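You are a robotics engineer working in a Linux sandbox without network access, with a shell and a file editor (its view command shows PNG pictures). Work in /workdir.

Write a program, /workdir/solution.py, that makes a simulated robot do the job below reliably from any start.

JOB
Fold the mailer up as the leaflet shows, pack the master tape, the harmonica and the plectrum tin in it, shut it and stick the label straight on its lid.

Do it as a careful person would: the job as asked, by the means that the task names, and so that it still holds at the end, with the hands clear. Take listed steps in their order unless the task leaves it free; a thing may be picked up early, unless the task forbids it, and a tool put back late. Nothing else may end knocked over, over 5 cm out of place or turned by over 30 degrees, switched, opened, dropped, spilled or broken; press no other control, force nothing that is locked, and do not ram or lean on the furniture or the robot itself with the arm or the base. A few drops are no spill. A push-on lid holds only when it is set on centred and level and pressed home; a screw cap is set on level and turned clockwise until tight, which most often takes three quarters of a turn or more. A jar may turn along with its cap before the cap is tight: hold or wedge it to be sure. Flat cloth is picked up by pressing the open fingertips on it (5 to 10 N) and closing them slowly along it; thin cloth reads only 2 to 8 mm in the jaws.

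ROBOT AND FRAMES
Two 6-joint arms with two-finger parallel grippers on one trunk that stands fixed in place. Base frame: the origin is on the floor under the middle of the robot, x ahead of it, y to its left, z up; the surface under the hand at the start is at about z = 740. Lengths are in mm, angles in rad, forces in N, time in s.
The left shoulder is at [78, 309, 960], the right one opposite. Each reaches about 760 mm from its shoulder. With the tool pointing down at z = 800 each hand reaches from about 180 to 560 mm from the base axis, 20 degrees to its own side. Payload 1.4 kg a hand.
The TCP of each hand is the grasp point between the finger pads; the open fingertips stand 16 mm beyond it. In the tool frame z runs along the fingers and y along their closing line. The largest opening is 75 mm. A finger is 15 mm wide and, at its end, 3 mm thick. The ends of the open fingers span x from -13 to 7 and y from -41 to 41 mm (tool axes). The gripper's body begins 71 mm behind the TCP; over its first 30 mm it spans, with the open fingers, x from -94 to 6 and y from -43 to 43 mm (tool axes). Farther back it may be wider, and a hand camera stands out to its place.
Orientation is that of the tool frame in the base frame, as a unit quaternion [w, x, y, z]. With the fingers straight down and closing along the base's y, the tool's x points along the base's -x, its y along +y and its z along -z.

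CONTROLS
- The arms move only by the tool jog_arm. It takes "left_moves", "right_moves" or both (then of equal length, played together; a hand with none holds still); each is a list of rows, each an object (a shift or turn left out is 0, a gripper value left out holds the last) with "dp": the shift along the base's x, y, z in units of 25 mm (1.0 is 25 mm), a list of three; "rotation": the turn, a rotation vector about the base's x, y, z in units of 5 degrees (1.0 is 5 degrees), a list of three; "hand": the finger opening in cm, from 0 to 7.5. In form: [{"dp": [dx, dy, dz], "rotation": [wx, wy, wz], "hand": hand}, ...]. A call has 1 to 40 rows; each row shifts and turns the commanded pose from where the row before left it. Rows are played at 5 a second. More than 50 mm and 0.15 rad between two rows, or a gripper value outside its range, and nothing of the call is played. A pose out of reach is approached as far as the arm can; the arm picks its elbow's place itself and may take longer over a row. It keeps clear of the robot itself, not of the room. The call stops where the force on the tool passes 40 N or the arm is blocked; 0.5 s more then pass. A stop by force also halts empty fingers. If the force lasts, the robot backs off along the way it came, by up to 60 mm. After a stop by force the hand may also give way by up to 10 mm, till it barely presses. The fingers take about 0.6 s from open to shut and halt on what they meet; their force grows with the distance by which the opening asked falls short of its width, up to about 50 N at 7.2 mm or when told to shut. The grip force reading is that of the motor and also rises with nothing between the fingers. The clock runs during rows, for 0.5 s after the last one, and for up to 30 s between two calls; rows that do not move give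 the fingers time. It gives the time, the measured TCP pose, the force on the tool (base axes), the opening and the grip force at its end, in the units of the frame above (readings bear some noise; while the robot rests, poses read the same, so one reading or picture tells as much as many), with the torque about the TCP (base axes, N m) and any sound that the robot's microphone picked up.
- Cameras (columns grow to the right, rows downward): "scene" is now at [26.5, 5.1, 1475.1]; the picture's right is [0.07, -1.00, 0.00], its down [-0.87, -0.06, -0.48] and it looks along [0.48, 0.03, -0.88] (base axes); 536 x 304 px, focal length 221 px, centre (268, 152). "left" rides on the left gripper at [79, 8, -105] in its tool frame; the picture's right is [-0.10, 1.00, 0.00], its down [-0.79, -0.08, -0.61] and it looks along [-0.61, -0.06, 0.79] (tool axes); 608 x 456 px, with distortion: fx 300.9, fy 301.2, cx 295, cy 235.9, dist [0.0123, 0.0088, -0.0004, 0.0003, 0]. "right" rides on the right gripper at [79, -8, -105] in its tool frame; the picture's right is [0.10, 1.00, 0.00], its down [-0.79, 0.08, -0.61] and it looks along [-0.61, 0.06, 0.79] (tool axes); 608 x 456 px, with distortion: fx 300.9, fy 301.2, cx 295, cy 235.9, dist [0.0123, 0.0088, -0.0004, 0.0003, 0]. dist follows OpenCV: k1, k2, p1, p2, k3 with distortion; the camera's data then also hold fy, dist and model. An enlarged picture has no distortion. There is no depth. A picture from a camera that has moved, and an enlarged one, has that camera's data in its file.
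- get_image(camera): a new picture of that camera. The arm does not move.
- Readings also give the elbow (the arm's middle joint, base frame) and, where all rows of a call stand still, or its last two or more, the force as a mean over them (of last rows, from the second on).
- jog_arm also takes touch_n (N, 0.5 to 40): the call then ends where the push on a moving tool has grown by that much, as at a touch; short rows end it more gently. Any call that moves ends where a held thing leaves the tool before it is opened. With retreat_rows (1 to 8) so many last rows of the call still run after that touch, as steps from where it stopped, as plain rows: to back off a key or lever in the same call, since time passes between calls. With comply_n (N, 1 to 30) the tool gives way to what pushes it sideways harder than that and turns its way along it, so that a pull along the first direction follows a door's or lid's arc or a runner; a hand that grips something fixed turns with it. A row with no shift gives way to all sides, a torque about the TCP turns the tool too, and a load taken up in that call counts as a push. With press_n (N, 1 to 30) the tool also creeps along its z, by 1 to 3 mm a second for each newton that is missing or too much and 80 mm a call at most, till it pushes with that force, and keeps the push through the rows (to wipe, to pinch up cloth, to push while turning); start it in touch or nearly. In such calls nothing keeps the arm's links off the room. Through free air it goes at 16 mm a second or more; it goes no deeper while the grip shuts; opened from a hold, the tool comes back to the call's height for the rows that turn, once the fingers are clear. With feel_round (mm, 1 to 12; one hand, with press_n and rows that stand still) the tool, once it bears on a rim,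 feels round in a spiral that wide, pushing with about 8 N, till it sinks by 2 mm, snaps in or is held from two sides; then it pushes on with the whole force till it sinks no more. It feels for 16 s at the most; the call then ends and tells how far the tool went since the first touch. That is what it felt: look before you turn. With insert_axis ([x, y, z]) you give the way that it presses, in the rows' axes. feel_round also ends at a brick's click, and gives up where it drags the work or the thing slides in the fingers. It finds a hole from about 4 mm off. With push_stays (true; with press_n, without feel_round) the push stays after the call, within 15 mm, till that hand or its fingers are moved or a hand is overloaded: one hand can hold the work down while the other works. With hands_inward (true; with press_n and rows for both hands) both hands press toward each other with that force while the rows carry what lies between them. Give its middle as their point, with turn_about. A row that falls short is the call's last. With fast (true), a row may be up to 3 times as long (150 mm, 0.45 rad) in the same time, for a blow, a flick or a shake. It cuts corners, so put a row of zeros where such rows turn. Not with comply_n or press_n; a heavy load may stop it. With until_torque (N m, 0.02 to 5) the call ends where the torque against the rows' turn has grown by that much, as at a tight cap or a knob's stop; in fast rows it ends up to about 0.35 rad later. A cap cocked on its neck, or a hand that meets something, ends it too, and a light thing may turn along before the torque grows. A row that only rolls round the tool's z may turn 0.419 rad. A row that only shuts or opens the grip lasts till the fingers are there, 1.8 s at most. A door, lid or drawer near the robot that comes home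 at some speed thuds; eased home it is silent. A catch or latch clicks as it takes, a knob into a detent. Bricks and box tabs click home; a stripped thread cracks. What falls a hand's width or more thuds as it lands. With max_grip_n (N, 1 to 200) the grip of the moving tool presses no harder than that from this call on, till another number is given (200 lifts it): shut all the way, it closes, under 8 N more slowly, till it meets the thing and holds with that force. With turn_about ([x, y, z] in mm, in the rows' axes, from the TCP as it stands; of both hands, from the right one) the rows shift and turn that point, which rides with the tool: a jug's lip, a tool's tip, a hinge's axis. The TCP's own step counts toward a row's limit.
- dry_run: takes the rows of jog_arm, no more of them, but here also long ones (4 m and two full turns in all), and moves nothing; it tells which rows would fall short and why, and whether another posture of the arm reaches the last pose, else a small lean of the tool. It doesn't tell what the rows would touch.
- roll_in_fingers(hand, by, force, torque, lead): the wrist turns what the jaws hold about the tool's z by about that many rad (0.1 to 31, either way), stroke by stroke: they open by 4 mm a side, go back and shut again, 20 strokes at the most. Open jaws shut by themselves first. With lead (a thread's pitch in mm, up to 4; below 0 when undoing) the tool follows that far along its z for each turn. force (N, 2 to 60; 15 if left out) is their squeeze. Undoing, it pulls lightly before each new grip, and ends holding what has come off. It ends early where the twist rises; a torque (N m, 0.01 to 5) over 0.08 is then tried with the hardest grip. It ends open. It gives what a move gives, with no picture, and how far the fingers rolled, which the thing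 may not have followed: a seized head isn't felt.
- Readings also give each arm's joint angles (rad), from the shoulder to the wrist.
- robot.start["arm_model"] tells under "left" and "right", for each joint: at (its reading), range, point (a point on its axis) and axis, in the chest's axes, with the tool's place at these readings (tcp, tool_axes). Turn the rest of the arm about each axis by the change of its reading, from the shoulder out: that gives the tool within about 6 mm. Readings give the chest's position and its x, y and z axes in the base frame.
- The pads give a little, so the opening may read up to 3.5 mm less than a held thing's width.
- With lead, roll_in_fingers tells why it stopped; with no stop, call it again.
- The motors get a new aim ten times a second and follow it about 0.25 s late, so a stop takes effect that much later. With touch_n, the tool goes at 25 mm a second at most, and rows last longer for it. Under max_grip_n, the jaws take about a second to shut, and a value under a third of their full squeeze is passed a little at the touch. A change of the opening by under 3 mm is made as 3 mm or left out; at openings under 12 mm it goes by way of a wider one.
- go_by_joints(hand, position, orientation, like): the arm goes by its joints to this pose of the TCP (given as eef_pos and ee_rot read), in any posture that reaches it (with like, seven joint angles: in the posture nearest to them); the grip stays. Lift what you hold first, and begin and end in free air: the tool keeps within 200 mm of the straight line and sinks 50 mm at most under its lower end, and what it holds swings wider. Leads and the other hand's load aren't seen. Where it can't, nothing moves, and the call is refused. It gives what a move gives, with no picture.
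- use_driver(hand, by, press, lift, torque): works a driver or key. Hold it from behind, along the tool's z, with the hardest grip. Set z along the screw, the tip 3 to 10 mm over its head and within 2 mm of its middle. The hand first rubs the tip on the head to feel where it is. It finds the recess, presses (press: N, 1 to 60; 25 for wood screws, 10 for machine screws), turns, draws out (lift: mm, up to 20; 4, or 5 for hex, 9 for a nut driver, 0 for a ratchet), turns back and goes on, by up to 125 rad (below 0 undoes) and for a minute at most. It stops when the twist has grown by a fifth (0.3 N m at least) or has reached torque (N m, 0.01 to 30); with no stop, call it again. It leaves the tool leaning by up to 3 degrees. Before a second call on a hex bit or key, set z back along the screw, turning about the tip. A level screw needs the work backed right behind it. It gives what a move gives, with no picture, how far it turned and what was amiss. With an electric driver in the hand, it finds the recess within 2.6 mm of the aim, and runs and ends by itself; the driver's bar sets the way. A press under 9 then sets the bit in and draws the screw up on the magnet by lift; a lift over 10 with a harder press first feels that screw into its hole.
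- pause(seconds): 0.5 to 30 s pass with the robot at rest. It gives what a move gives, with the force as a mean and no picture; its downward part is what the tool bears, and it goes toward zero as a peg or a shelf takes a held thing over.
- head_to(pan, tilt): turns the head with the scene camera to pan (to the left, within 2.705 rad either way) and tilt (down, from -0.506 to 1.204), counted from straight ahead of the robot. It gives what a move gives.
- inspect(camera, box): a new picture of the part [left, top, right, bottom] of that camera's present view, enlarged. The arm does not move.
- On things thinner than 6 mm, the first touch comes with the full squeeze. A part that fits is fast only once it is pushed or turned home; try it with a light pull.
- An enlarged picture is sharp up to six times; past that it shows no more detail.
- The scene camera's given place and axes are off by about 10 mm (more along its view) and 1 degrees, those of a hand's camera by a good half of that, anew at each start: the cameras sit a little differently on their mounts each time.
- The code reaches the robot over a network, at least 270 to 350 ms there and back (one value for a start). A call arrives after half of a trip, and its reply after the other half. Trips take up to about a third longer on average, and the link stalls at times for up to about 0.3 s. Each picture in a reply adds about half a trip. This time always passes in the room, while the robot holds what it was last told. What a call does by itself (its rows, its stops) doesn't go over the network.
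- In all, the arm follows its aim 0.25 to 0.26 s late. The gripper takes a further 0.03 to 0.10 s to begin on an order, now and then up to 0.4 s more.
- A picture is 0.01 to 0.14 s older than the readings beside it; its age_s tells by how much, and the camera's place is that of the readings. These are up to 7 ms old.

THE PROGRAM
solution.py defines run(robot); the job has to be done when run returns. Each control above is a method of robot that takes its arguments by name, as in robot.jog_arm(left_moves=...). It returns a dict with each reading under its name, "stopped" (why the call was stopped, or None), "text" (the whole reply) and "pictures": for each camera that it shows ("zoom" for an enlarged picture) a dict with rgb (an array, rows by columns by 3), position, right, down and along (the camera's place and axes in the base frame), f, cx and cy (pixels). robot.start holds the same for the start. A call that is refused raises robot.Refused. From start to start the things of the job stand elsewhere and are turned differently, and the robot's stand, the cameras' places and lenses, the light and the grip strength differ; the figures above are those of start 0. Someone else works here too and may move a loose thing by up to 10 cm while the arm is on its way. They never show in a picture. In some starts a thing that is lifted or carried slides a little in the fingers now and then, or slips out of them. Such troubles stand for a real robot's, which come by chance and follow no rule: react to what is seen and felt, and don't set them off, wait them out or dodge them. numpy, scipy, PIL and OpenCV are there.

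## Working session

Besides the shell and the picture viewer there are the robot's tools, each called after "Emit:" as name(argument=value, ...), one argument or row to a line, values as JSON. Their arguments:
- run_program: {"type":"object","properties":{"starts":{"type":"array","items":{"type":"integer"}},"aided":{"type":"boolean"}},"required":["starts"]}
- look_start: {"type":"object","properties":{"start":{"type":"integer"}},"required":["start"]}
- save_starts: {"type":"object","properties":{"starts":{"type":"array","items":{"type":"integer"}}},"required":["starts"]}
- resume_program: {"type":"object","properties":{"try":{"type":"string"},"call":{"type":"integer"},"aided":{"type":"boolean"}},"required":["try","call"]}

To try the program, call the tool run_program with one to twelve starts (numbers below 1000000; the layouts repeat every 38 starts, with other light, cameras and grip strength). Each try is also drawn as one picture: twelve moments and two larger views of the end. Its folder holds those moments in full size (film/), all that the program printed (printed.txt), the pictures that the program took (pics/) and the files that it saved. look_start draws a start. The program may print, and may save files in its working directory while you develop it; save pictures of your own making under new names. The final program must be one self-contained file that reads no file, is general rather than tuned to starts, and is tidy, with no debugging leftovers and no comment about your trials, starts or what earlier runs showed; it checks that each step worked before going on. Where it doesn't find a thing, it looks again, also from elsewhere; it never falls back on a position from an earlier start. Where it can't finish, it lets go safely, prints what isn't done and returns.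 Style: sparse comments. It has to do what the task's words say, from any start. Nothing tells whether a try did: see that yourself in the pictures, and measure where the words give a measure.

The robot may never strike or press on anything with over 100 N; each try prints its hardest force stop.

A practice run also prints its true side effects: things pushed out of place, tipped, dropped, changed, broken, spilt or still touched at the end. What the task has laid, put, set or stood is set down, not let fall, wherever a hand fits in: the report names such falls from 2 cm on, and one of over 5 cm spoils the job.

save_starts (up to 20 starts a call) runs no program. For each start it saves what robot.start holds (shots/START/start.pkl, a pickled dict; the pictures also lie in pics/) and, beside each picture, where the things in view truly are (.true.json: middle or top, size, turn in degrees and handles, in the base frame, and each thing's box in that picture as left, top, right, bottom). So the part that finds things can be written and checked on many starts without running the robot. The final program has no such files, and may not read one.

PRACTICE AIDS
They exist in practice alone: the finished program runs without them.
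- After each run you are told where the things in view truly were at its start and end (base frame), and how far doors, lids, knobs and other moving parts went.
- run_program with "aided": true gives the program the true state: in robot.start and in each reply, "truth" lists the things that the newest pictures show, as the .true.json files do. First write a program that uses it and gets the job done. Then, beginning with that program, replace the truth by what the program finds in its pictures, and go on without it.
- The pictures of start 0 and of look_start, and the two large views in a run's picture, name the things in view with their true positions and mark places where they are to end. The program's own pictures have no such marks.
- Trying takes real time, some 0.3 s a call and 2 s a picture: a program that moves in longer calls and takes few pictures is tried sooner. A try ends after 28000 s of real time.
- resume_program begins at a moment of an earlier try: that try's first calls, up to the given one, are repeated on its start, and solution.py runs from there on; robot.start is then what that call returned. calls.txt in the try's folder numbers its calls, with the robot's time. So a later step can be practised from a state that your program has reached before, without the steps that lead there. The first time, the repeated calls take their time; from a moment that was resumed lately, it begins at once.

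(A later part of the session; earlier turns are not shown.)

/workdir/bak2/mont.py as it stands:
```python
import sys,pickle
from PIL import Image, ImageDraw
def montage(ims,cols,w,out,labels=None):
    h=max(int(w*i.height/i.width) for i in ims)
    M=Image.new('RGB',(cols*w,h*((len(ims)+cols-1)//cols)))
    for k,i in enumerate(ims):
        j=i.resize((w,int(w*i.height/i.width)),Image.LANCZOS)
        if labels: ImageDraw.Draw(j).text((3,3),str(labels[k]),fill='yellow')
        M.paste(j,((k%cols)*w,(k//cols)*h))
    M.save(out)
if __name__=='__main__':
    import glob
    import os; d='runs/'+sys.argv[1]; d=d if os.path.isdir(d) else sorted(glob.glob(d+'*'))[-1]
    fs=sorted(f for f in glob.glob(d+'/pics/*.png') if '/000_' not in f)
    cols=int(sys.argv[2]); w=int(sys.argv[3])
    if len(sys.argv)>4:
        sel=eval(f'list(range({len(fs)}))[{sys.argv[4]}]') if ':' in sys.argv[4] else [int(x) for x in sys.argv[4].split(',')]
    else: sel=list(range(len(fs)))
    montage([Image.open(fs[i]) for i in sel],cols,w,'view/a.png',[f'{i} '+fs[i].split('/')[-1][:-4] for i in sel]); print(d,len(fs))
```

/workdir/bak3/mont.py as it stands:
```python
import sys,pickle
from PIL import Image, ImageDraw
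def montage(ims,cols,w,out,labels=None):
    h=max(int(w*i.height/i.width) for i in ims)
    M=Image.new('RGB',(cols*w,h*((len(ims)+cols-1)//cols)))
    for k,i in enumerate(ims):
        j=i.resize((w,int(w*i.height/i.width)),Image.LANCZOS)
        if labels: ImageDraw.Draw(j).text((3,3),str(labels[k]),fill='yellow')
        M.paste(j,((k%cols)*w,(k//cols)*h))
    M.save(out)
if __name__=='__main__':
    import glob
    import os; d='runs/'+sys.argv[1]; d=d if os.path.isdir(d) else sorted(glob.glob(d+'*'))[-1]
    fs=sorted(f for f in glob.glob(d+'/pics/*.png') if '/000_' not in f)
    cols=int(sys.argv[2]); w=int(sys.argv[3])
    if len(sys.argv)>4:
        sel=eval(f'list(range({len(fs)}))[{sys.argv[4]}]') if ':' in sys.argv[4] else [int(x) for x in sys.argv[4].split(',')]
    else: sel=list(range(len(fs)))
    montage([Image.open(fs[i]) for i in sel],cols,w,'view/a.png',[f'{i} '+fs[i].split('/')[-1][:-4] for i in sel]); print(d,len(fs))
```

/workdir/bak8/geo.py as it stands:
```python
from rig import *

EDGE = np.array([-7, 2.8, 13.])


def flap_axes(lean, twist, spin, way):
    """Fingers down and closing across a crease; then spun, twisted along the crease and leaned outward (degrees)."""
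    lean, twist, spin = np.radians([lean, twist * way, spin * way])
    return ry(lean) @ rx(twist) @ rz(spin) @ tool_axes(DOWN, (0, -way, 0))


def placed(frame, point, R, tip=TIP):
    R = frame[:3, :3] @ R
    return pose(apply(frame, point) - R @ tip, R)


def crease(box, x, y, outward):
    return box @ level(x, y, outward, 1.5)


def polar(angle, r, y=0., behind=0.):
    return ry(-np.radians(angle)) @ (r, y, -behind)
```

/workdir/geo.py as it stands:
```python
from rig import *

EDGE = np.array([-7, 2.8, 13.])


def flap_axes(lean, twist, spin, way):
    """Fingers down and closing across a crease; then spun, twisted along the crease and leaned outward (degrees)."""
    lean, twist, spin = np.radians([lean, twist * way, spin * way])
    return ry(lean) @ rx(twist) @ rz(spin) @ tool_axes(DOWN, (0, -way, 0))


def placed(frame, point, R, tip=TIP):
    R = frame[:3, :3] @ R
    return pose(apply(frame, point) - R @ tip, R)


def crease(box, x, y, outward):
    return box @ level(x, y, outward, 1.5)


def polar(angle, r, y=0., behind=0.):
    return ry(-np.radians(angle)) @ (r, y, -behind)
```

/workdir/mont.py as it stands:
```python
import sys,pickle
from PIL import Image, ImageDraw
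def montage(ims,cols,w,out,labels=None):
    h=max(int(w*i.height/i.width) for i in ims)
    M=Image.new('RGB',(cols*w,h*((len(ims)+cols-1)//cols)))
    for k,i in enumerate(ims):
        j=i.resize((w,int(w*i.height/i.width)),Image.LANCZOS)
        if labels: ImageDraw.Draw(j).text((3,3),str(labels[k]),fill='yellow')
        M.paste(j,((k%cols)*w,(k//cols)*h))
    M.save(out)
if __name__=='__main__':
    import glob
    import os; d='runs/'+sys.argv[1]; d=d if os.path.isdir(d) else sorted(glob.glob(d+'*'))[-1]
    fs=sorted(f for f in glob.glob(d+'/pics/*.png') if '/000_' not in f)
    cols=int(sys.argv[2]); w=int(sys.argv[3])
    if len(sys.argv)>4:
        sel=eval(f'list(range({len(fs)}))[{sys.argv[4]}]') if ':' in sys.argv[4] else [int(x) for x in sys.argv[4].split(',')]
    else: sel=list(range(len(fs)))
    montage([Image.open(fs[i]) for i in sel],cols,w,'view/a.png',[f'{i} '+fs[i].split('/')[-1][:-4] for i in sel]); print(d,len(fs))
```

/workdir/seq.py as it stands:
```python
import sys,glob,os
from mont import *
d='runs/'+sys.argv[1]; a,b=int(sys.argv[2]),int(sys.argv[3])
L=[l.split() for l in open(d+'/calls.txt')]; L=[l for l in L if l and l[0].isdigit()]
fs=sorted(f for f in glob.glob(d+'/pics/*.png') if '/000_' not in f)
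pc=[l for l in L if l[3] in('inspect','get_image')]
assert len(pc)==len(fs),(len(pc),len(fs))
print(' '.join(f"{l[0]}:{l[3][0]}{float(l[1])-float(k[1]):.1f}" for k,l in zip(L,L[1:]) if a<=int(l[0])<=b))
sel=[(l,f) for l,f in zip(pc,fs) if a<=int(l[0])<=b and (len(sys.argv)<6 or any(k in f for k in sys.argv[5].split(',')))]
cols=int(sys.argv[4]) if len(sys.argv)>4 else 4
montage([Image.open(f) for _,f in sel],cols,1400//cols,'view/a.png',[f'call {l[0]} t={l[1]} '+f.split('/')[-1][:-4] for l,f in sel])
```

View /workdir/view/b.png

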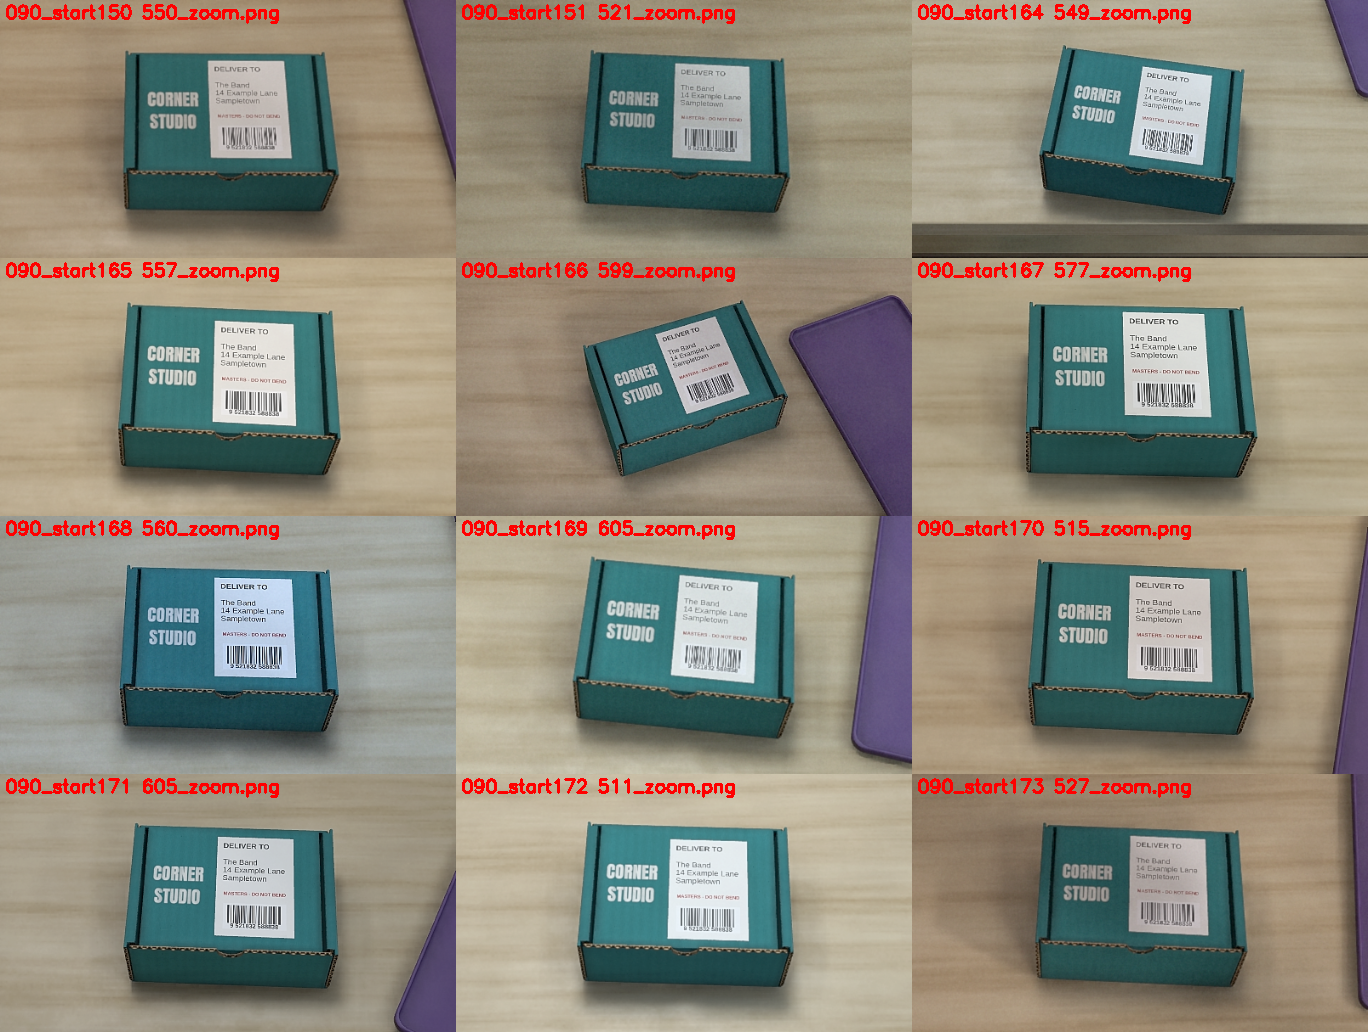

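View /workdir/view/a.png

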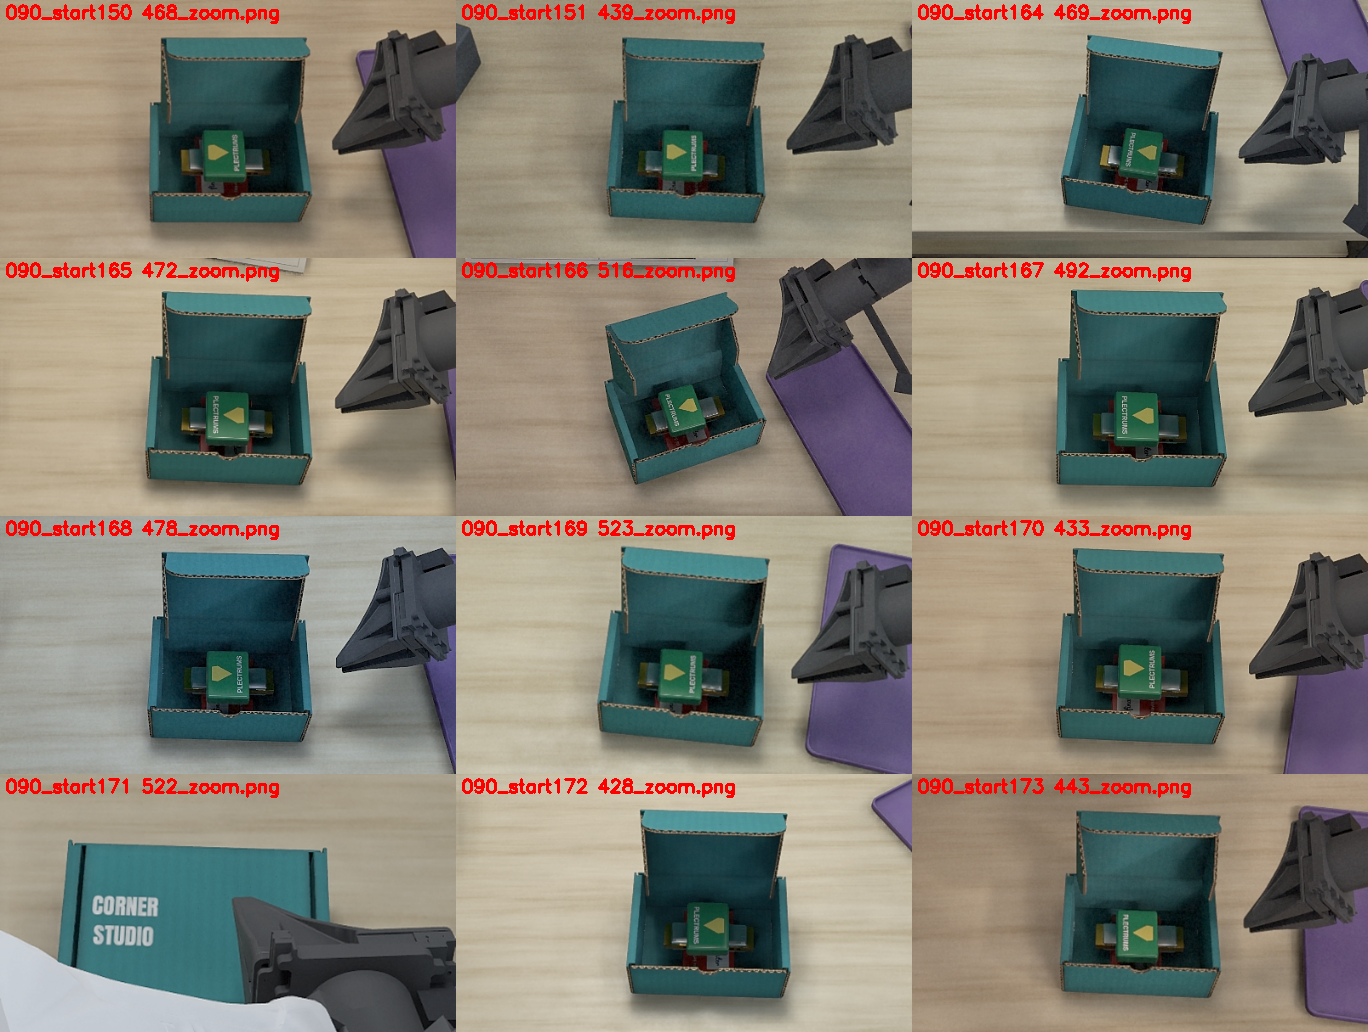

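```bash
cd /workdir && for s in 166 171; do echo == $s; cat runs/090_start$s/printed.txt | tail -30; head -5 runs/090_start$s/calls.txt; tail -3 runs/090_start$s/calls.txt; grep -n -i "force\|stop" runs/090_start$s/calls.txt | head; ls runs/090_start$s; done
```

```text
== 166
Trouble: the master tape is not in the hand
Trouble: the mailer is no longer where it was
The mailer is folded, packed, shut and labelled.
1 3.0 s jog_arm
2 4.3 s head_to
3 4.7 s get_image
4 5.5 s inspect
5 6.0 s inspect
541 1215.9 s get_image
542 1216.4 s get_image
543 1217.8 s inspect
calls.txt
film
film.png
pics
printed.txt
solution.py
== 171
Trouble: the label is not straight on the lid
The mailer is folded, packed, shut and labelled.
1 3.0 s jog_arm
2 4.5 s head_to
3 4.8 s get_image
4 5.6 s inspect
5 6.1 s inspect
547 1235.0 s get_image
548 1235.6 s get_image
549 1237.1 s inspect
calls.txt
film
film.png
pics
printed.txt
solution.py
```

```bash
cd /workdir && python3 seq.py 090_start171 400 549 5 zoom | head -c 2500
```

```text
400:j1.9 401:j1.5 402:j3.7 403:j1.8 404:j9.0 405:j1.6 406:j3.4 407:j1.6 408:j1.4 409:j4.3 410:j2.6 411:i0.3 412:g0.5 413:g0.6 414:i1.7 415:g0.5 416:g0.5 417:j3.9 418:i0.3 419:g0.5 420:g0.5 421:j3.6 422:j2.1 423:j4.2 424:j1.9 425:j1.4 426:j1.5 427:j1.4 428:j1.5 429:j1.2 430:j1.6 431:j1.5 432:j1.4 433:j1.5 434:j2.0 435:j1.4 436:j1.6 437:j1.5 438:j1.2 439:j1.9 440:j1.5 441:j1.2 442:j4.1 443:j2.3 444:j2.4 445:j3.4 446:j3.6 447:i0.4 448:g0.6 449:g0.5 450:i6.0 451:j3.7 452:i0.5 453:j11.0 454:g0.4 455:j2.6 456:j1.1 457:j1.3 458:j1.8 459:j4.5 460:i0.4 461:g0.5 462:g1.8 463:j3.2 464:g1.2 465:j5.3 466:i0.4 467:j1.5 468:i0.4 469:j1.6 470:j3.1 471:j3.9 472:j1.2 473:j2.2 474:j1.6 475:j3.5 476:j6.5 477:j1.8 478:j3.6 479:j1.4 480:j2.1 481:j1.9 482:j1.7 483:j1.4 484:j2.1 485:j1.9 486:j1.8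 487:j1.2 488:j2.1 489:j1.8 490:j1.7 491:j1.4 492:j1.3 493:j4.6 494:i0.4 495:g0.5 496:g0.5 497:i1.7 498:j1.9 499:j1.7 500:j1.2 501:j1.3 502:i0.3 503:g0.6 504:g0.5 505:i1.6 506:j3.5 507:i0.4 508:j8.3 509:g0.4 510:j2.6 511:j1.2 512:j2.1 513:j4.5 514:i0.3 515:g0.5 516:j4.0 517:j7.0 518:i0.3 519:j1.7 520:i0.4 521:j1.5 522:j3.2 523:j3.9 524:j1.4 525:j2.1 526:j1.7 527:j3.4 528:j6.2 529:j1.6 530:j3.6 531:j1.2 532:j2.2 533:j1.8 534:j1.7 535:j1.2 536:j2.1 537:j1.9 538:j1.6 539:j1.3 540:j2.1 541:j1.8 542:j1.7 543:j1.3 544:j1.2 545:j4.5 546:i0.4 547:g0.4 548:g0.6 549:i1.5
```

View /workdir/view/a.png

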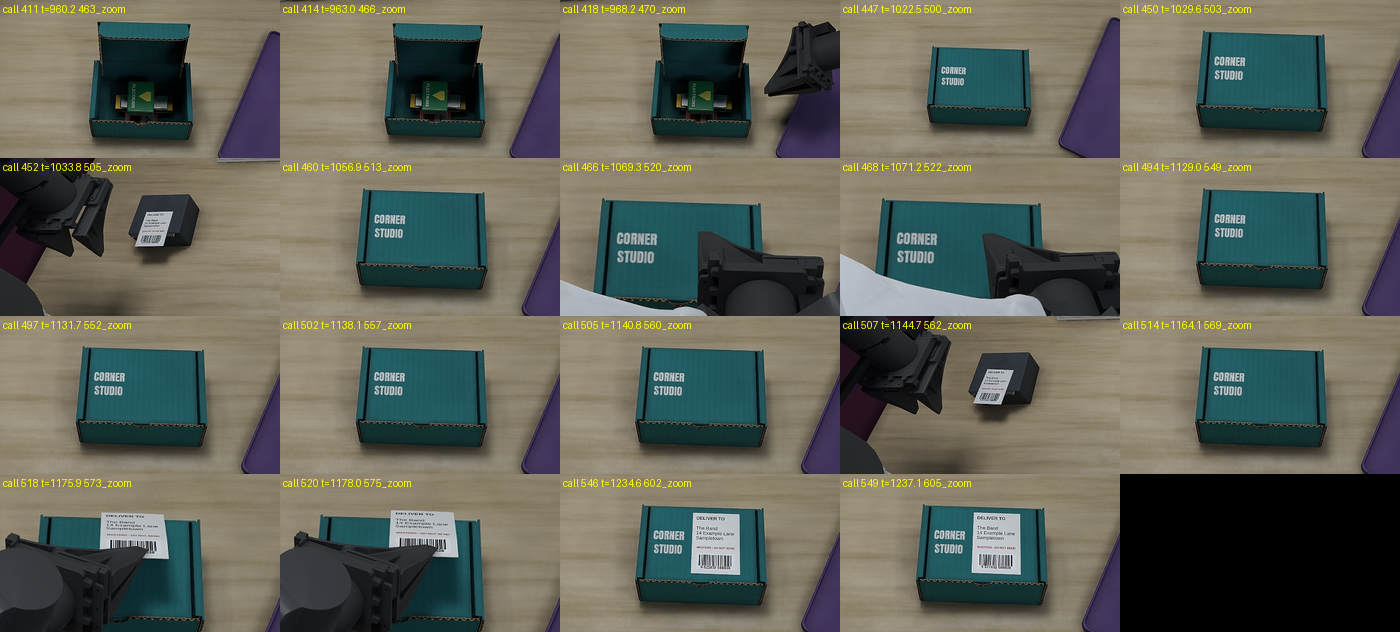

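```bash
cd /workdir && cat label.py && python3 seq.py 090_start171 450 518 4 left,right | head -c 300
```

```text
from pack import *


def bent(angle):
    """The label's near end, turned up about the feeder's lip."""
    return pose((0, -15, 0), rx(-np.radians(angle))) @ pose((0, 15, 0))


def label_grasp(slant, flip):
    """The hand in the frame of the label's near end."""
    return tip_pose((0, -30, 0), rz(np.radians(slant)) @ tool_axes((0, 1, 0), (flip, 0, 0)))


def label_place(box):
    return box @ level(21, -1, 0, 71)


def confirm_label(rig, m):
    def shows(view):
        uv = view.project(points)
        white = view.sample(view.weighed(white=1), uv, 0)[view.inside(uv) & (view.sample(view.hidden, uv, 0) == 0)]
        log('label shows', len(white) / len(uv), white.sum() / max(len(white), 1))
        return white.sum() >= .4 * len(white) - .05 * len(uv)
    points = apply(rig.label, filled(block((-24, 24), (-37, 37), (0, 0)), 4))
    if not (isinstance(rig, Rehearsal) or shows(rig.look('left')) or shows(masked(rig.zoom(points), m))):
        raise Failed('the label is no longer where it was')


def take_label(rig, m, grasp, pitch):
    L = rig.left

    def at(y, z):
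        return rig.label @ pose((0, y, z)) @ bent(pitch) @ grasp
    go(rig, m, L, at(-35, -2), 40, rest=1)
    confirm_label(rig, m)
    rig.move({L: [at(-15, -2), at(2, -2)]}, speed=7, rest=1)
    rig.move({L: at(0, 0)})
    rig.grip(L, 0, 4)
    rig.move({L: [at(0, 12), at(8, 36), at(8, 75), at(-20, 100)]}, speed=7)
    L.load, L.source = apply(inv(grasp) @ bent(8), filled(corners(LABEL))), at(0, 2)


def plan_label(rig, m):
    """How to hold the label, and how steeply at the feeder and at the lid."""
    def work(rig, m, grasp, up, down):
        take_label(rig, m, grasp, up)
        rig.move({rig.left: [label_place(m.T) @ pose((0, y, z)) @ bent(down) @ grasp for y, z in ((15, 65), (2, 13), (-35, 9), (-55, 35))]})
    options = [(abs(slant) / 8 + abs(up - 25) / 3 + abs(down - 25) / 3, (label_grasp(slant, flip), up, down))
               for slant, flip, up, down in product(range(-50, 31, 5), (-1, 1), (15, 25, 35, 45), (20, 25, 35))]
    plan, _ = choose(rig, m, work, options, np.vstack([m.cloud(), obstacles(rig, 'feeder')]))
    log('label plan', plan[0][:3, 2], plan[0][0, 0], plan[1:], _)
    return plan


def lay_label(rig, m, grasp, pitch):
    L, R = rig.arms
    touch = 75 * np.sin(np.radians(pitch + 7))

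    def at(y, z):
        return label_place(m.T) @ pose((0, y, z)) @ bent(pitch) @ grasp
    ahead = 75 - 75 * np.cos(np.radians(pitch + 7))
    go(rig, m, L, at(ahead, touch + 20), rest=1)
    for _ in range(2):
        view = rig.zoom(apply(label_place(m.T), block((-70, 70), (-70, 70), (0, 60))), 0)
        held = L.at @ inv(grasp)
        T, share = fit_block(view, LABEL, lambda x: held @ level(*x[:3], 0) @ bent(8 + x[3]), (8, 4, 6, 2))
        slip = inv(held) @ T
        log('held label', slip[:3, 3], yaw_of(slip), share, T[:3, 3], yaw_of(T), rig.truth.get('label'))
        if share < .5:
            L.load, rig.label_plan = L.load[:0], None
            raise Failed('the label is not in the hand')
        grasp = inv(level(*slip[:2, 3], yaw_of(slip), 0)) @ grasp
        rig.move({L: at(ahead, touch + 20)}, speed=8, rest=1)
    L.load = L.load[:0]
    rig.move({L: [at(ahead, touch), at(ahead * .55, touch * .65), at(2, 13)]}, speed=5, rest=1)
    rest = tip_pose(apply(label_place(m.T), (3, 30, 0)), hand_axes(R, 35, 0, 70))
    go(rig, m, R, raised(rest, 45), 0)
    hold(rig, R, rest, 6)
    rig.move({L: at(2, 16)}, grip={L: 12}, rest=3)
    rig.move({L: [at(-12, 11), at(-35, 9), at(-55, 35)]}, speed=6)
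    stand_by(rig, m, L)
    let_go(rig, R, raised(rest, 40))


def press_label(rig, m):
    R = rig.right

    def at(y, z=0):
        return tip_pose(apply(label_place(m.T), (0, y, z)), m.T[:3, :3] @ rz(np.pi / 2) @ hand_axes(R, 0, 15))
    go(rig, m, R, at(30, 40), 28)
    for y in (30, 0, -30):
        hold(rig, R, at(y), 8)
        rig.move({}, rest=4, push={R: R.push})
        let_go(rig, R, at(y, 14))
    rig.move({R: at(-30, 50)})


def label_on_lid(rig, m):
    T, found = spot(rig.zoom(m.points()), LABEL, TABLE + 72, m.T[:3, 3], 60)
    log('label', (inv(m.T) @ T)[:3, 3], yaw_of(inv(m.T) @ T), found)
    return inv(m.T) @ T if found else None
450:i6.0 451:j3.7 452:i0.5 453:j11.0 454:g0.4 455:j2.6 456:j1.1 457:j1.3 458:j1.8 459:j4.5 460:i0.4 461:g0.5 462:g1.8 463:j3.2 464:g1.2 465:j5.3 466:i0.4 467:j1.5 468:i0.4 469:j1.6 470:j3.1 471:j3.9 472:j1.2 473:j2.2 474:j1.6 475:j3.5 476:j6.5 477:j1.8 478:j3.6 479:j1.4 480:j2.1 481:j1.9 482:j1.7 48
```

View /workdir/view/a.png

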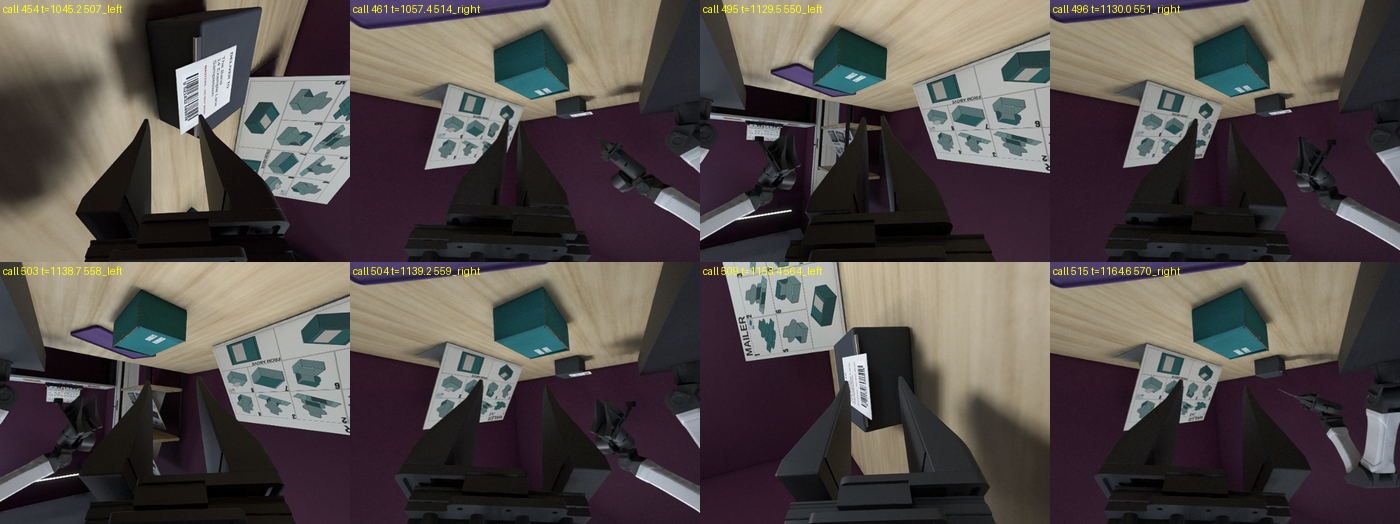

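```bash
cd /workdir && python3 - <<'E'
from mont import *
d='runs/090_start171/pics/'
fs=['505_zoom','562_zoom','507_left','520_zoom','522_zoom','573_zoom']
montage([Image.open(d+f+'.png') for f in fs],3,466,'view/a.png',fs)
E
grep -n "def fit_block" -A42 room.py see.py geo.py | head -80; cat job.py
```

```text
see.py:36:def fit_block(view, thing, state, sigma, reaches=(12, 8, 5, 3, 3)):
see.py-37-    """Fit the outline of a block to its colours; returns its pose and the share of the outline that agrees."""
see.py-38-    image = np.sign(view.weighed(**dict(thing.inside, other=-1)))
see.py-39-    sigma, box = np.array(sigma, float), corners(thing)
see.py-40-    x = np.zeros(len(sigma))
see.py-41-    for reach in reaches:
see.py-42-        T = state(x * sigma)
see.py-43-        scale = view.f[0] / apply(inv(view.T), T[:3, 3])[2]
see.py-44-        hull = box[cv2.convexHull(view.project(apply(T, box)).astype('f4'), returnPoints=False)[:, 0]]
see.py-45-        pairs = [(p + (q - p) * t, unit(q - p)) for p, q in zip(hull, np.roll(hull, -1, 0)) if np.any(p != q)
see.py-46-                 for t in np.linspace(.12, .88, int(np.linalg.norm(q - p) / 4))]
see.py-47-        points, ways = np.array(pairs).transpose(1, 0, 2)
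see.py-48-        uv = view.project(apply(T, points))
see.py-49-        d = view.project(apply(T, points + ways)) - uv
see.py-50-        n = d[:, ::-1] * (1, -1) / np.linalg.norm(d, axis=1, keepdims=True)
see.py-51-        line = uv[:, None] + np.linspace(-reach, reach, 21)[:, None] * scale * n[:, None]
see.py-52-        profile = view.sample(image, line) * view.inside(line)
see.py-53-        ok = (profile != 0).mean(1) > .9
see.py-54-        if ok.sum() < 8:
see.py-55-            return T, 0
see.py-56-        seen = uv + profile.mean(1, keepdims=True) * reach * scale * n
see.py-57-
see.py-58-        def errors(y):
see.py-59-            return np.sum((view.project(apply(state(y * sigma), points)) - seen) * n, 1)[ok] / scale
see.py-60-        x = least_squares(lambda y: np.r_[errors(y), y], x, loss='soft_l1', f_scale=reach / 4).x
see.py-61-    return state(x * sigma), np.sum(np.abs(errors(x)) < 2) / max(ok.sum(), .6 * len(ok))
see.py-62-
see.py-63-
see.py-64-def spot(view, thing, z, near, reach, expected=False):
see.py-65-    """Where the thing is, and whether its colours and its outline agree well enough with the picture."""
see.py-66-    T, match = search(view, thing, z, near, reach)
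see.py-67-    T, share = fit_block(view, thing, lambda x: T @ level(*x, 0), (15, 15, 15))
see.py-68-    log('spot', thing.name, T[:3, 3], yaw_of(T), match, share)
see.py-69-    return T, match + share / 2 > (.45 if expected and np.linalg.norm(T[:2, 3] - near[:2]) < 15 else .65)
from label import *
from contextlib import suppress
from functools import partial

HEAD_POSES = ((0, 1.), (.4, .9), (-.4, .9))
LID_STATES = ((0, 0), (0, 60), (20, 62), (37, 65), (54, 58), (70, 103), (90, 88))
TRIES = 7


def find(rig, m, thing, z, near=None):
    """Look for a thing outside the mailer: near a place, over the whole table from the head, then from the hands."""
    for eye in (None,) * (near is not None) + HEAD_POSES + tuple(rig.arms):
        if eye in rig.arms:
            go(rig, m, eye, viewing_pose((430, 260 * eye.side, TABLE), 330, hand_axes(eye, -10, -20)), 0, rest=1)
            view = masked(rig.look(eye.hand), m)
            near, reach = search(view, thing, z, (430, 260 * eye.side), 300)[0][:3, 3], 30
        else:
            near, reach = (search(masked(rig.turn_head(*eye), m), thing, z, MIDDLE, 550)[0][:3, 3], 30) if eye else (near, 140)
            size = reach + max(thing.size) / 2
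            view = masked(rig.zoom((*near[:2], z) + block((-size, size), (-size, size), (0,)), 4), m)
        if eye in HEAD_POSES[1:]:
            rig.turn_head(*HEAD_POSES[0])
        T, found = spot(view, thing, z, near, reach)
        log('find', [rig.truth.get(thing.name, {}).get(k) for k in ('centre', 'yaw')])
        if found:
            return T
    raise Failed('the %s was not found' % thing.name)


def find_blank(rig, m):
    for head in HEAD_POSES:
        m.T = level(*MIDDLE, 0)
        if seek(rig.turn_head(*head), m, 350, 180) > .4 and calibrate_head(rig, m):
            return rig.turn_head(*HEAD_POSES[0])
    raise Failed('the mailer was not found')


def look_round(rig, m):
    rig.swing({a: park_pose(a) for a in rig.arms}, grip={a: 75 for a in rig.arms}, rest=2)
    survey(rig, find_blank(rig, m))
    log('table', rig.table[1] + MIDDLE, rig.table[2] + MIDDLE, 'leaflet', rig.things['leaflet'][:, 0].min(initial=9e3))
    note_tray(rig, find(rig, m, TRAY, TABLE + 8))
    note_label(rig, find(rig, m, LABEL, TABLE + 75))
    for a in rig.arms:
        sight_fingers(rig, a)
        for _ in range(3):
            if calibrate_arm(rig, m, a) & (locate(rig, m, hands=()) < 6):
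                break
        else:
            raise Failed('the %s hand could not see the blank well enough' % a.hand)


def find_tray(rig, m):
    go(rig, m, rig.right, park_pose(rig.right), 75, rest=1)
    note_tray(rig, find(rig, m, TRAY, TABLE + 8, rig.tray[:3, 3]))


def roomy_place(rig, m, options, *steps):
    """Where the mailer should stand for these steps; if it is cramped there or on the way, the tray is first pulled aside."""
    goal, room = place_for(rig, m, options, *steps)
    tray = cKDTree(rig.things['tray'])
    passing = min(tray.query(Mailer(T, m.angles).cloud())[0].min() for T in slide_path(rig, m, goal))
    log('passing', passing)
    if min(room, passing + 4) > 14 or rig.tray_home is not None:
        return goal, room
    if rig.right.contact is RAIL:
        leave_wall(rig, m, rig.right)
    find_tray(rig, m)
    plan, room = plan_tray(rig, m, tray_shifts(rig, range(-90, 61, 30), range(-130, -69, 20), (0, -130)))
    log('aside', (plan[1] - rig.tray)[:2, 3], room)
    pull_tray(rig, m, *plan)
    find_tray(rig, m)
    return place_for(rig, m, options, *steps)


def bring(rig, m, mover, options, *steps):
    """Move the mailer until there is room round it for these steps."""
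    goal, best = roomy_place(rig, m, options, *steps)
    for _ in range(12):
        if mover is slide_by_floor:
            goal = level(*goal[:2, 3], yaw_of(m.T))
        shift, turn = gap(m.T, goal)
        if shift < 50 and turn < 9 and (shift < 8 and turn < 3 or place_for(rig, m, [(0, m.T)], *steps)[1] > min(best, 22) - 5):
            return
        mover(rig, m, goal)
    raise Failed('the mailer could not be slid into place')


def check_folds(rig, m, *names):
    """Stand back and see whether these panels stay folded."""
    stand_by(rig, m)
    free = {'back': 8 * ('front' in names), 'lid': 8, **dict.fromkeys(names, 15)}
    locate(rig, m, {n: s for n, s in free.items() if s}, rivals=[{n: 0} for n in names])
    if min(m.angles[n] for n in names) < 45:
        raise Failed('a panel did not stay folded')


def back_wall(rig, m):
    if m.angles.get('back', 0) < 10:
        bring(rig, m, slide_blank, places(408, 71, 179), fold_back_wall)
    fold_back_wall(rig, m)
    check_folds(rig, m, 'back')


def front_wall(rig, m):
    bring(rig, m, slide_by_floor, places(408, 31, yaw_of(m.T), (0,)), fold_front_wall)
    fold_front_wall(rig, m)
    check_folds(rig, m, 'front')


def right_work(rig, m):
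    L, R = rig.arms
    hold_front(rig, m, L, 16)
    fold_ears(rig, m, R)
    if side_angles(m, R)[0] < 20:
        straighten_back(rig, m, R)
    make_side_wall(rig, m, R)
    release(rig, L, 36, 55)
    stand_by(rig, m, L)


def right_wall(rig, m):
    def turn_round(rig, m, goal):
        go(rig, m, rig.left, park_pose(rig.left))
        carry(rig, m, slide_path(rig, m, goal))
        stand_by(rig, m)
        locate(rig, m, dict(back=8, lid=5, front=5), (12, 12, 6))
    if 'right' not in m.latched:
        bring(rig, m, turn_round, places(430, -3, -91), right_work)
        right_work(rig, m)


def left_work(rig, m):
    L = rig.left
    fold_ears(rig, m, L)
    make_side_wall(rig, m, L)
    leave_wall(rig, m, L)


def left_wall(rig, m):
    L, R = rig.arms
    if 'left' not in m.latched:
        shift_by_wall(rig, m, R, roomy_place(rig, m, places(420, -75, -92), left_work)[0])
        locate(rig, m, hands=(), least=.3)
        left_work(rig, m)
        stand_by(rig, m, L)
    m.angles.update(front=88, back=88)
    things = np.vstack([obstacles(rig), tray_solid(rig.tray if rig.tray_home is None else rig.tray_home)])
    shift_by_wall(rig, m, R, place_for(rig, m, places(433, -93, -92), fold_right_flaps, fold_loose_wing, shut_mailer, things=things)[0])
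    leave_wall(rig, m, R)
    stand_by(rig, m, R)
    locate(rig, m, dict(lid=8))


def pack_thing(thing, rig, m):
    find_tray(rig, m)
    shows = shows_inside(rig, m, thing)
    if shows < rig.empty.setdefault(thing.name, shows) + .2:
        pick(rig, m, thing, find(rig, m, thing, LYING, rig.tray[:3, 3]))
        put_in(rig, m, thing)
        go(rig, m, rig.right, park_pose(rig.right), 75, rest=1)
        locate(rig, m, hands=('left',))
        if shows_inside(rig, m, thing) < shows + .08:
            raise Failed('the %s does not show in the mailer' % thing.name)
    m.contents.append(thing)


def return_tray(rig, m):
    for _ in range(3):
        if rig.tray_home is None:
            return
        find_tray(rig, m)
        home = rig.tray_home @ level(0, 0, 180 * (rig.tray_home[:3, 0] @ rig.tray[:3, 0] < 0), 0)
        if np.all(np.array(gap(home, rig.tray)) < (20, 10)):
            return stand_by(rig, m)
        pull_tray(rig, m, *plan_tray(rig, m, [(0, home)])[0])
    raise Failed('the tray is not back in its place')


def stands_out(m, a):
    return m.angles.get(wing(a), 0) < 84


def check_wing(rig, m, a):
    gauge(rig, m, wing(a))
    if stands_out(m, a):
        raise Failed('the %s wing did not stay folded' % a.hand)


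def fold_right_flaps(rig, m):
    L, R = rig.arms
    pinch_lid(rig, m)
    if m.angles.setdefault('tuck', 0) < 45:
        fold_tuck(rig, m)
    if stands_out(m, R):
        fold_wing(rig, m, R, loose=False)
    release(rig, L, 45, 95)


def fold_loose_wing(rig, m, a=None):
    a = a or rig.left
    other = rig.arms[a is rig.left]
    hold_front(rig, m, other, 6)
    fold_wing(rig, m, a, loose=True)
    release(rig, other, 36, 55)


def right_flaps(rig, m):
    stand_by(rig, m)
    locate(rig, m, dict(lid=8))
    fold_right_flaps(rig, m)
    check_folds(rig, m, 'tuck')
    check_wing(rig, m, rig.right)


def wings(rig, m):
    for a in rig.arms:
        if stands_out(m, a):
            fold_loose_wing(rig, m, a)
            stand_by(rig, m)
            locate(rig, m, dict(lid=8))
            check_wing(rig, m, a)


def shut_mailer(rig, m):
    R = rig.right
    hold_wall_top(rig, m, R)
    shut_lid(rig, m)
    let_go(rig, R, raised(R.aim, 50))


def half_shut(m):
    return 18 < m.angles['lid'] < 63


def reopen(rig, m):
    R = rig.right
    hold_wall_top(rig, m, R)
    lift_lid(rig, m)
    let_go(rig, R, raised(R.aim, 50))
    stand_by(rig, m)
    look_again(rig, m)
    if half_shut(m):
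        raise Failed('the lid did not come up again')


def shut(rig, m):
    if half_shut(m):
        reopen(rig, m)
    wings(rig, m)
    room = place_for(rig, m, [(0, m.T)], shut_mailer)[1]
    if room < 12:
        goal, better = place_for(rig, m, places(433, -93, -92), shut_mailer)
        if better > room + 5:
            carry(rig, m, [goal])
            stand_by(rig, m)
            locate(rig, m, dict(lid=8), (12, 12, 6))
    shut_mailer(rig, m)
    stand_by(rig, m)
    locate(rig, m, dict(lid=8), rivals=[dict(lid=72, tuck=103), dict(tuck=62), dict(lid=50, tuck=62), dict(lid=15, tuck=62)])
    if min(m.angles['lid'], m.angles['tuck']) < 80:
        raise Failed('the lid did not stay shut')
    m.latched.append('lid')


def stick_label(rig, m):
    L, R = rig.arms
    if label_on_lid(rig, m) is None:
        if rig.label_plan is None or L.opening > .8:
            go(rig, m, L, park_pose(L), rest=1)
            note_label(rig, find(rig, m, LABEL, TABLE + 75, rig.label[:3, 3]))
            rig.label_plan = plan_label(rig, m)
            take_label(rig, m, *rig.label_plan[:2])
        locate(rig, m, hands=('right',))
        go(rig, m, R, park_pose(R))
        lay_label(rig, m, *rig.label_plan[::2])
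    press_label(rig, m)
    stand_by(rig, m)
    locate(rig, m)
    T = label_on_lid(rig, m)
    if T is None or abs(wrap(yaw_of(T), 180)) > 5:
        raise Failed('the label is not straight on the lid')


STEPS = {'look round': look_round, 'fold the back wall up': back_wall, 'fold the front wall up': front_wall,
         'make the right wall': right_wall, 'make the left wall': left_wall,
         **{'pack the ' + thing.name: partial(pack_thing, thing) for thing in (TAPE, HARMONICA, TIN)}, 'put the tray back': return_tray,
         'fold the tuck flap and the right wing': right_flaps, 'fold the left wing': wings, 'shut the lid': shut,
         'stick the label on': stick_label}


def put_back(rig, m, a):
    with suppress(Failed):
        if len(a.load) and (a is rig.left or a.opening > 10):
            go(rig, m, a, raised(a.source, 45))
            rig.move({a: a.source}, speed=8, rest=1)
            rig.grip(a, a.opening + 8)
    a.load = a.load[:0]


def get_clear(rig, m, for_good):
    """Put back what is carried, the label only when giving up, and draw the hands away, the one that holds the mailer last."""
    for a in (rig.working, rig.arms[rig.working is rig.left]):
        if for_good or a is rig.right:
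            put_back(rig, m, a)
        on_wall = a.contact is RAIL or m.doubts and a is rig.working
        opening = min(a.opening + (60 if on_wall else 25), 75) if a.opening > .8 else 0
        a.contact = TIP
        with suppress(Failed):
            rig.move({a: a.at}, push={a: 0 * UP}, grip={a: opening}, rest=3, max_grip_n=200)
        with suppress(Failed):
            if cKDTree(np.vstack([m.cloud(), obstacles(rig)])).query(apply(a.at, hand_points(round(a.opening))))[0].min() < 30:
                rig.move({a: raised(backed(a.aim, 55), 25)}, speed=12)
    for a in rig.arms:
        with suppress(Failed):
            stand_by(rig, m, a)


def look_again(rig, m, from_afar=False):
    at_lid = 'tuck' in m.angles and 'lid' not in m.latched
    for a in rig.arms * (from_afar and not at_lid):
        go(rig, m, a, park_pose(a), rest=1)
    doubts = [dict(lid=lid, tuck=tuck) for lid, tuck in LID_STATES] if at_lid else m.doubts
    locate(rig, m, {name: 10 for doubt in doubts for name in doubt}, (15, 15, 6), rivals=doubts)
    if at_lid and m.angles['lid'] <= 18:
        gauge(rig, m, *map(wing, rig.arms))
    m.doubts = []


def attempt(rig, m, step):
    for again in range(TRIES):
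        try:
            if again and step is not look_round:
                look_again(rig, m, again % 2 == 0)
            step(rig, m)
            return True
        except Exception as trouble:
            print('Trouble:', trouble)
            log('FAILED', trouble, [f'{x.name}:{x.lineno}' for x in __import__('traceback').extract_tb(trouble.__traceback__)[1:]], rig.angles())
            get_clear(rig, m, again == TRIES - 1)
    return False


def run(robot):
    rig, m, left = Rig(robot), Mailer(level(*MIDDLE, 0)), list(STEPS)
    while left and attempt(rig, m, STEPS[left[0]]):
        left.pop(0)
    if 'put the tray back' in left[1:] and attempt(rig, m, return_tray):
        left.remove('put the tray back')
    print('Not done: ' + ', '.join(left) if left else 'The mailer is folded, packed, shut and labelled.')
```

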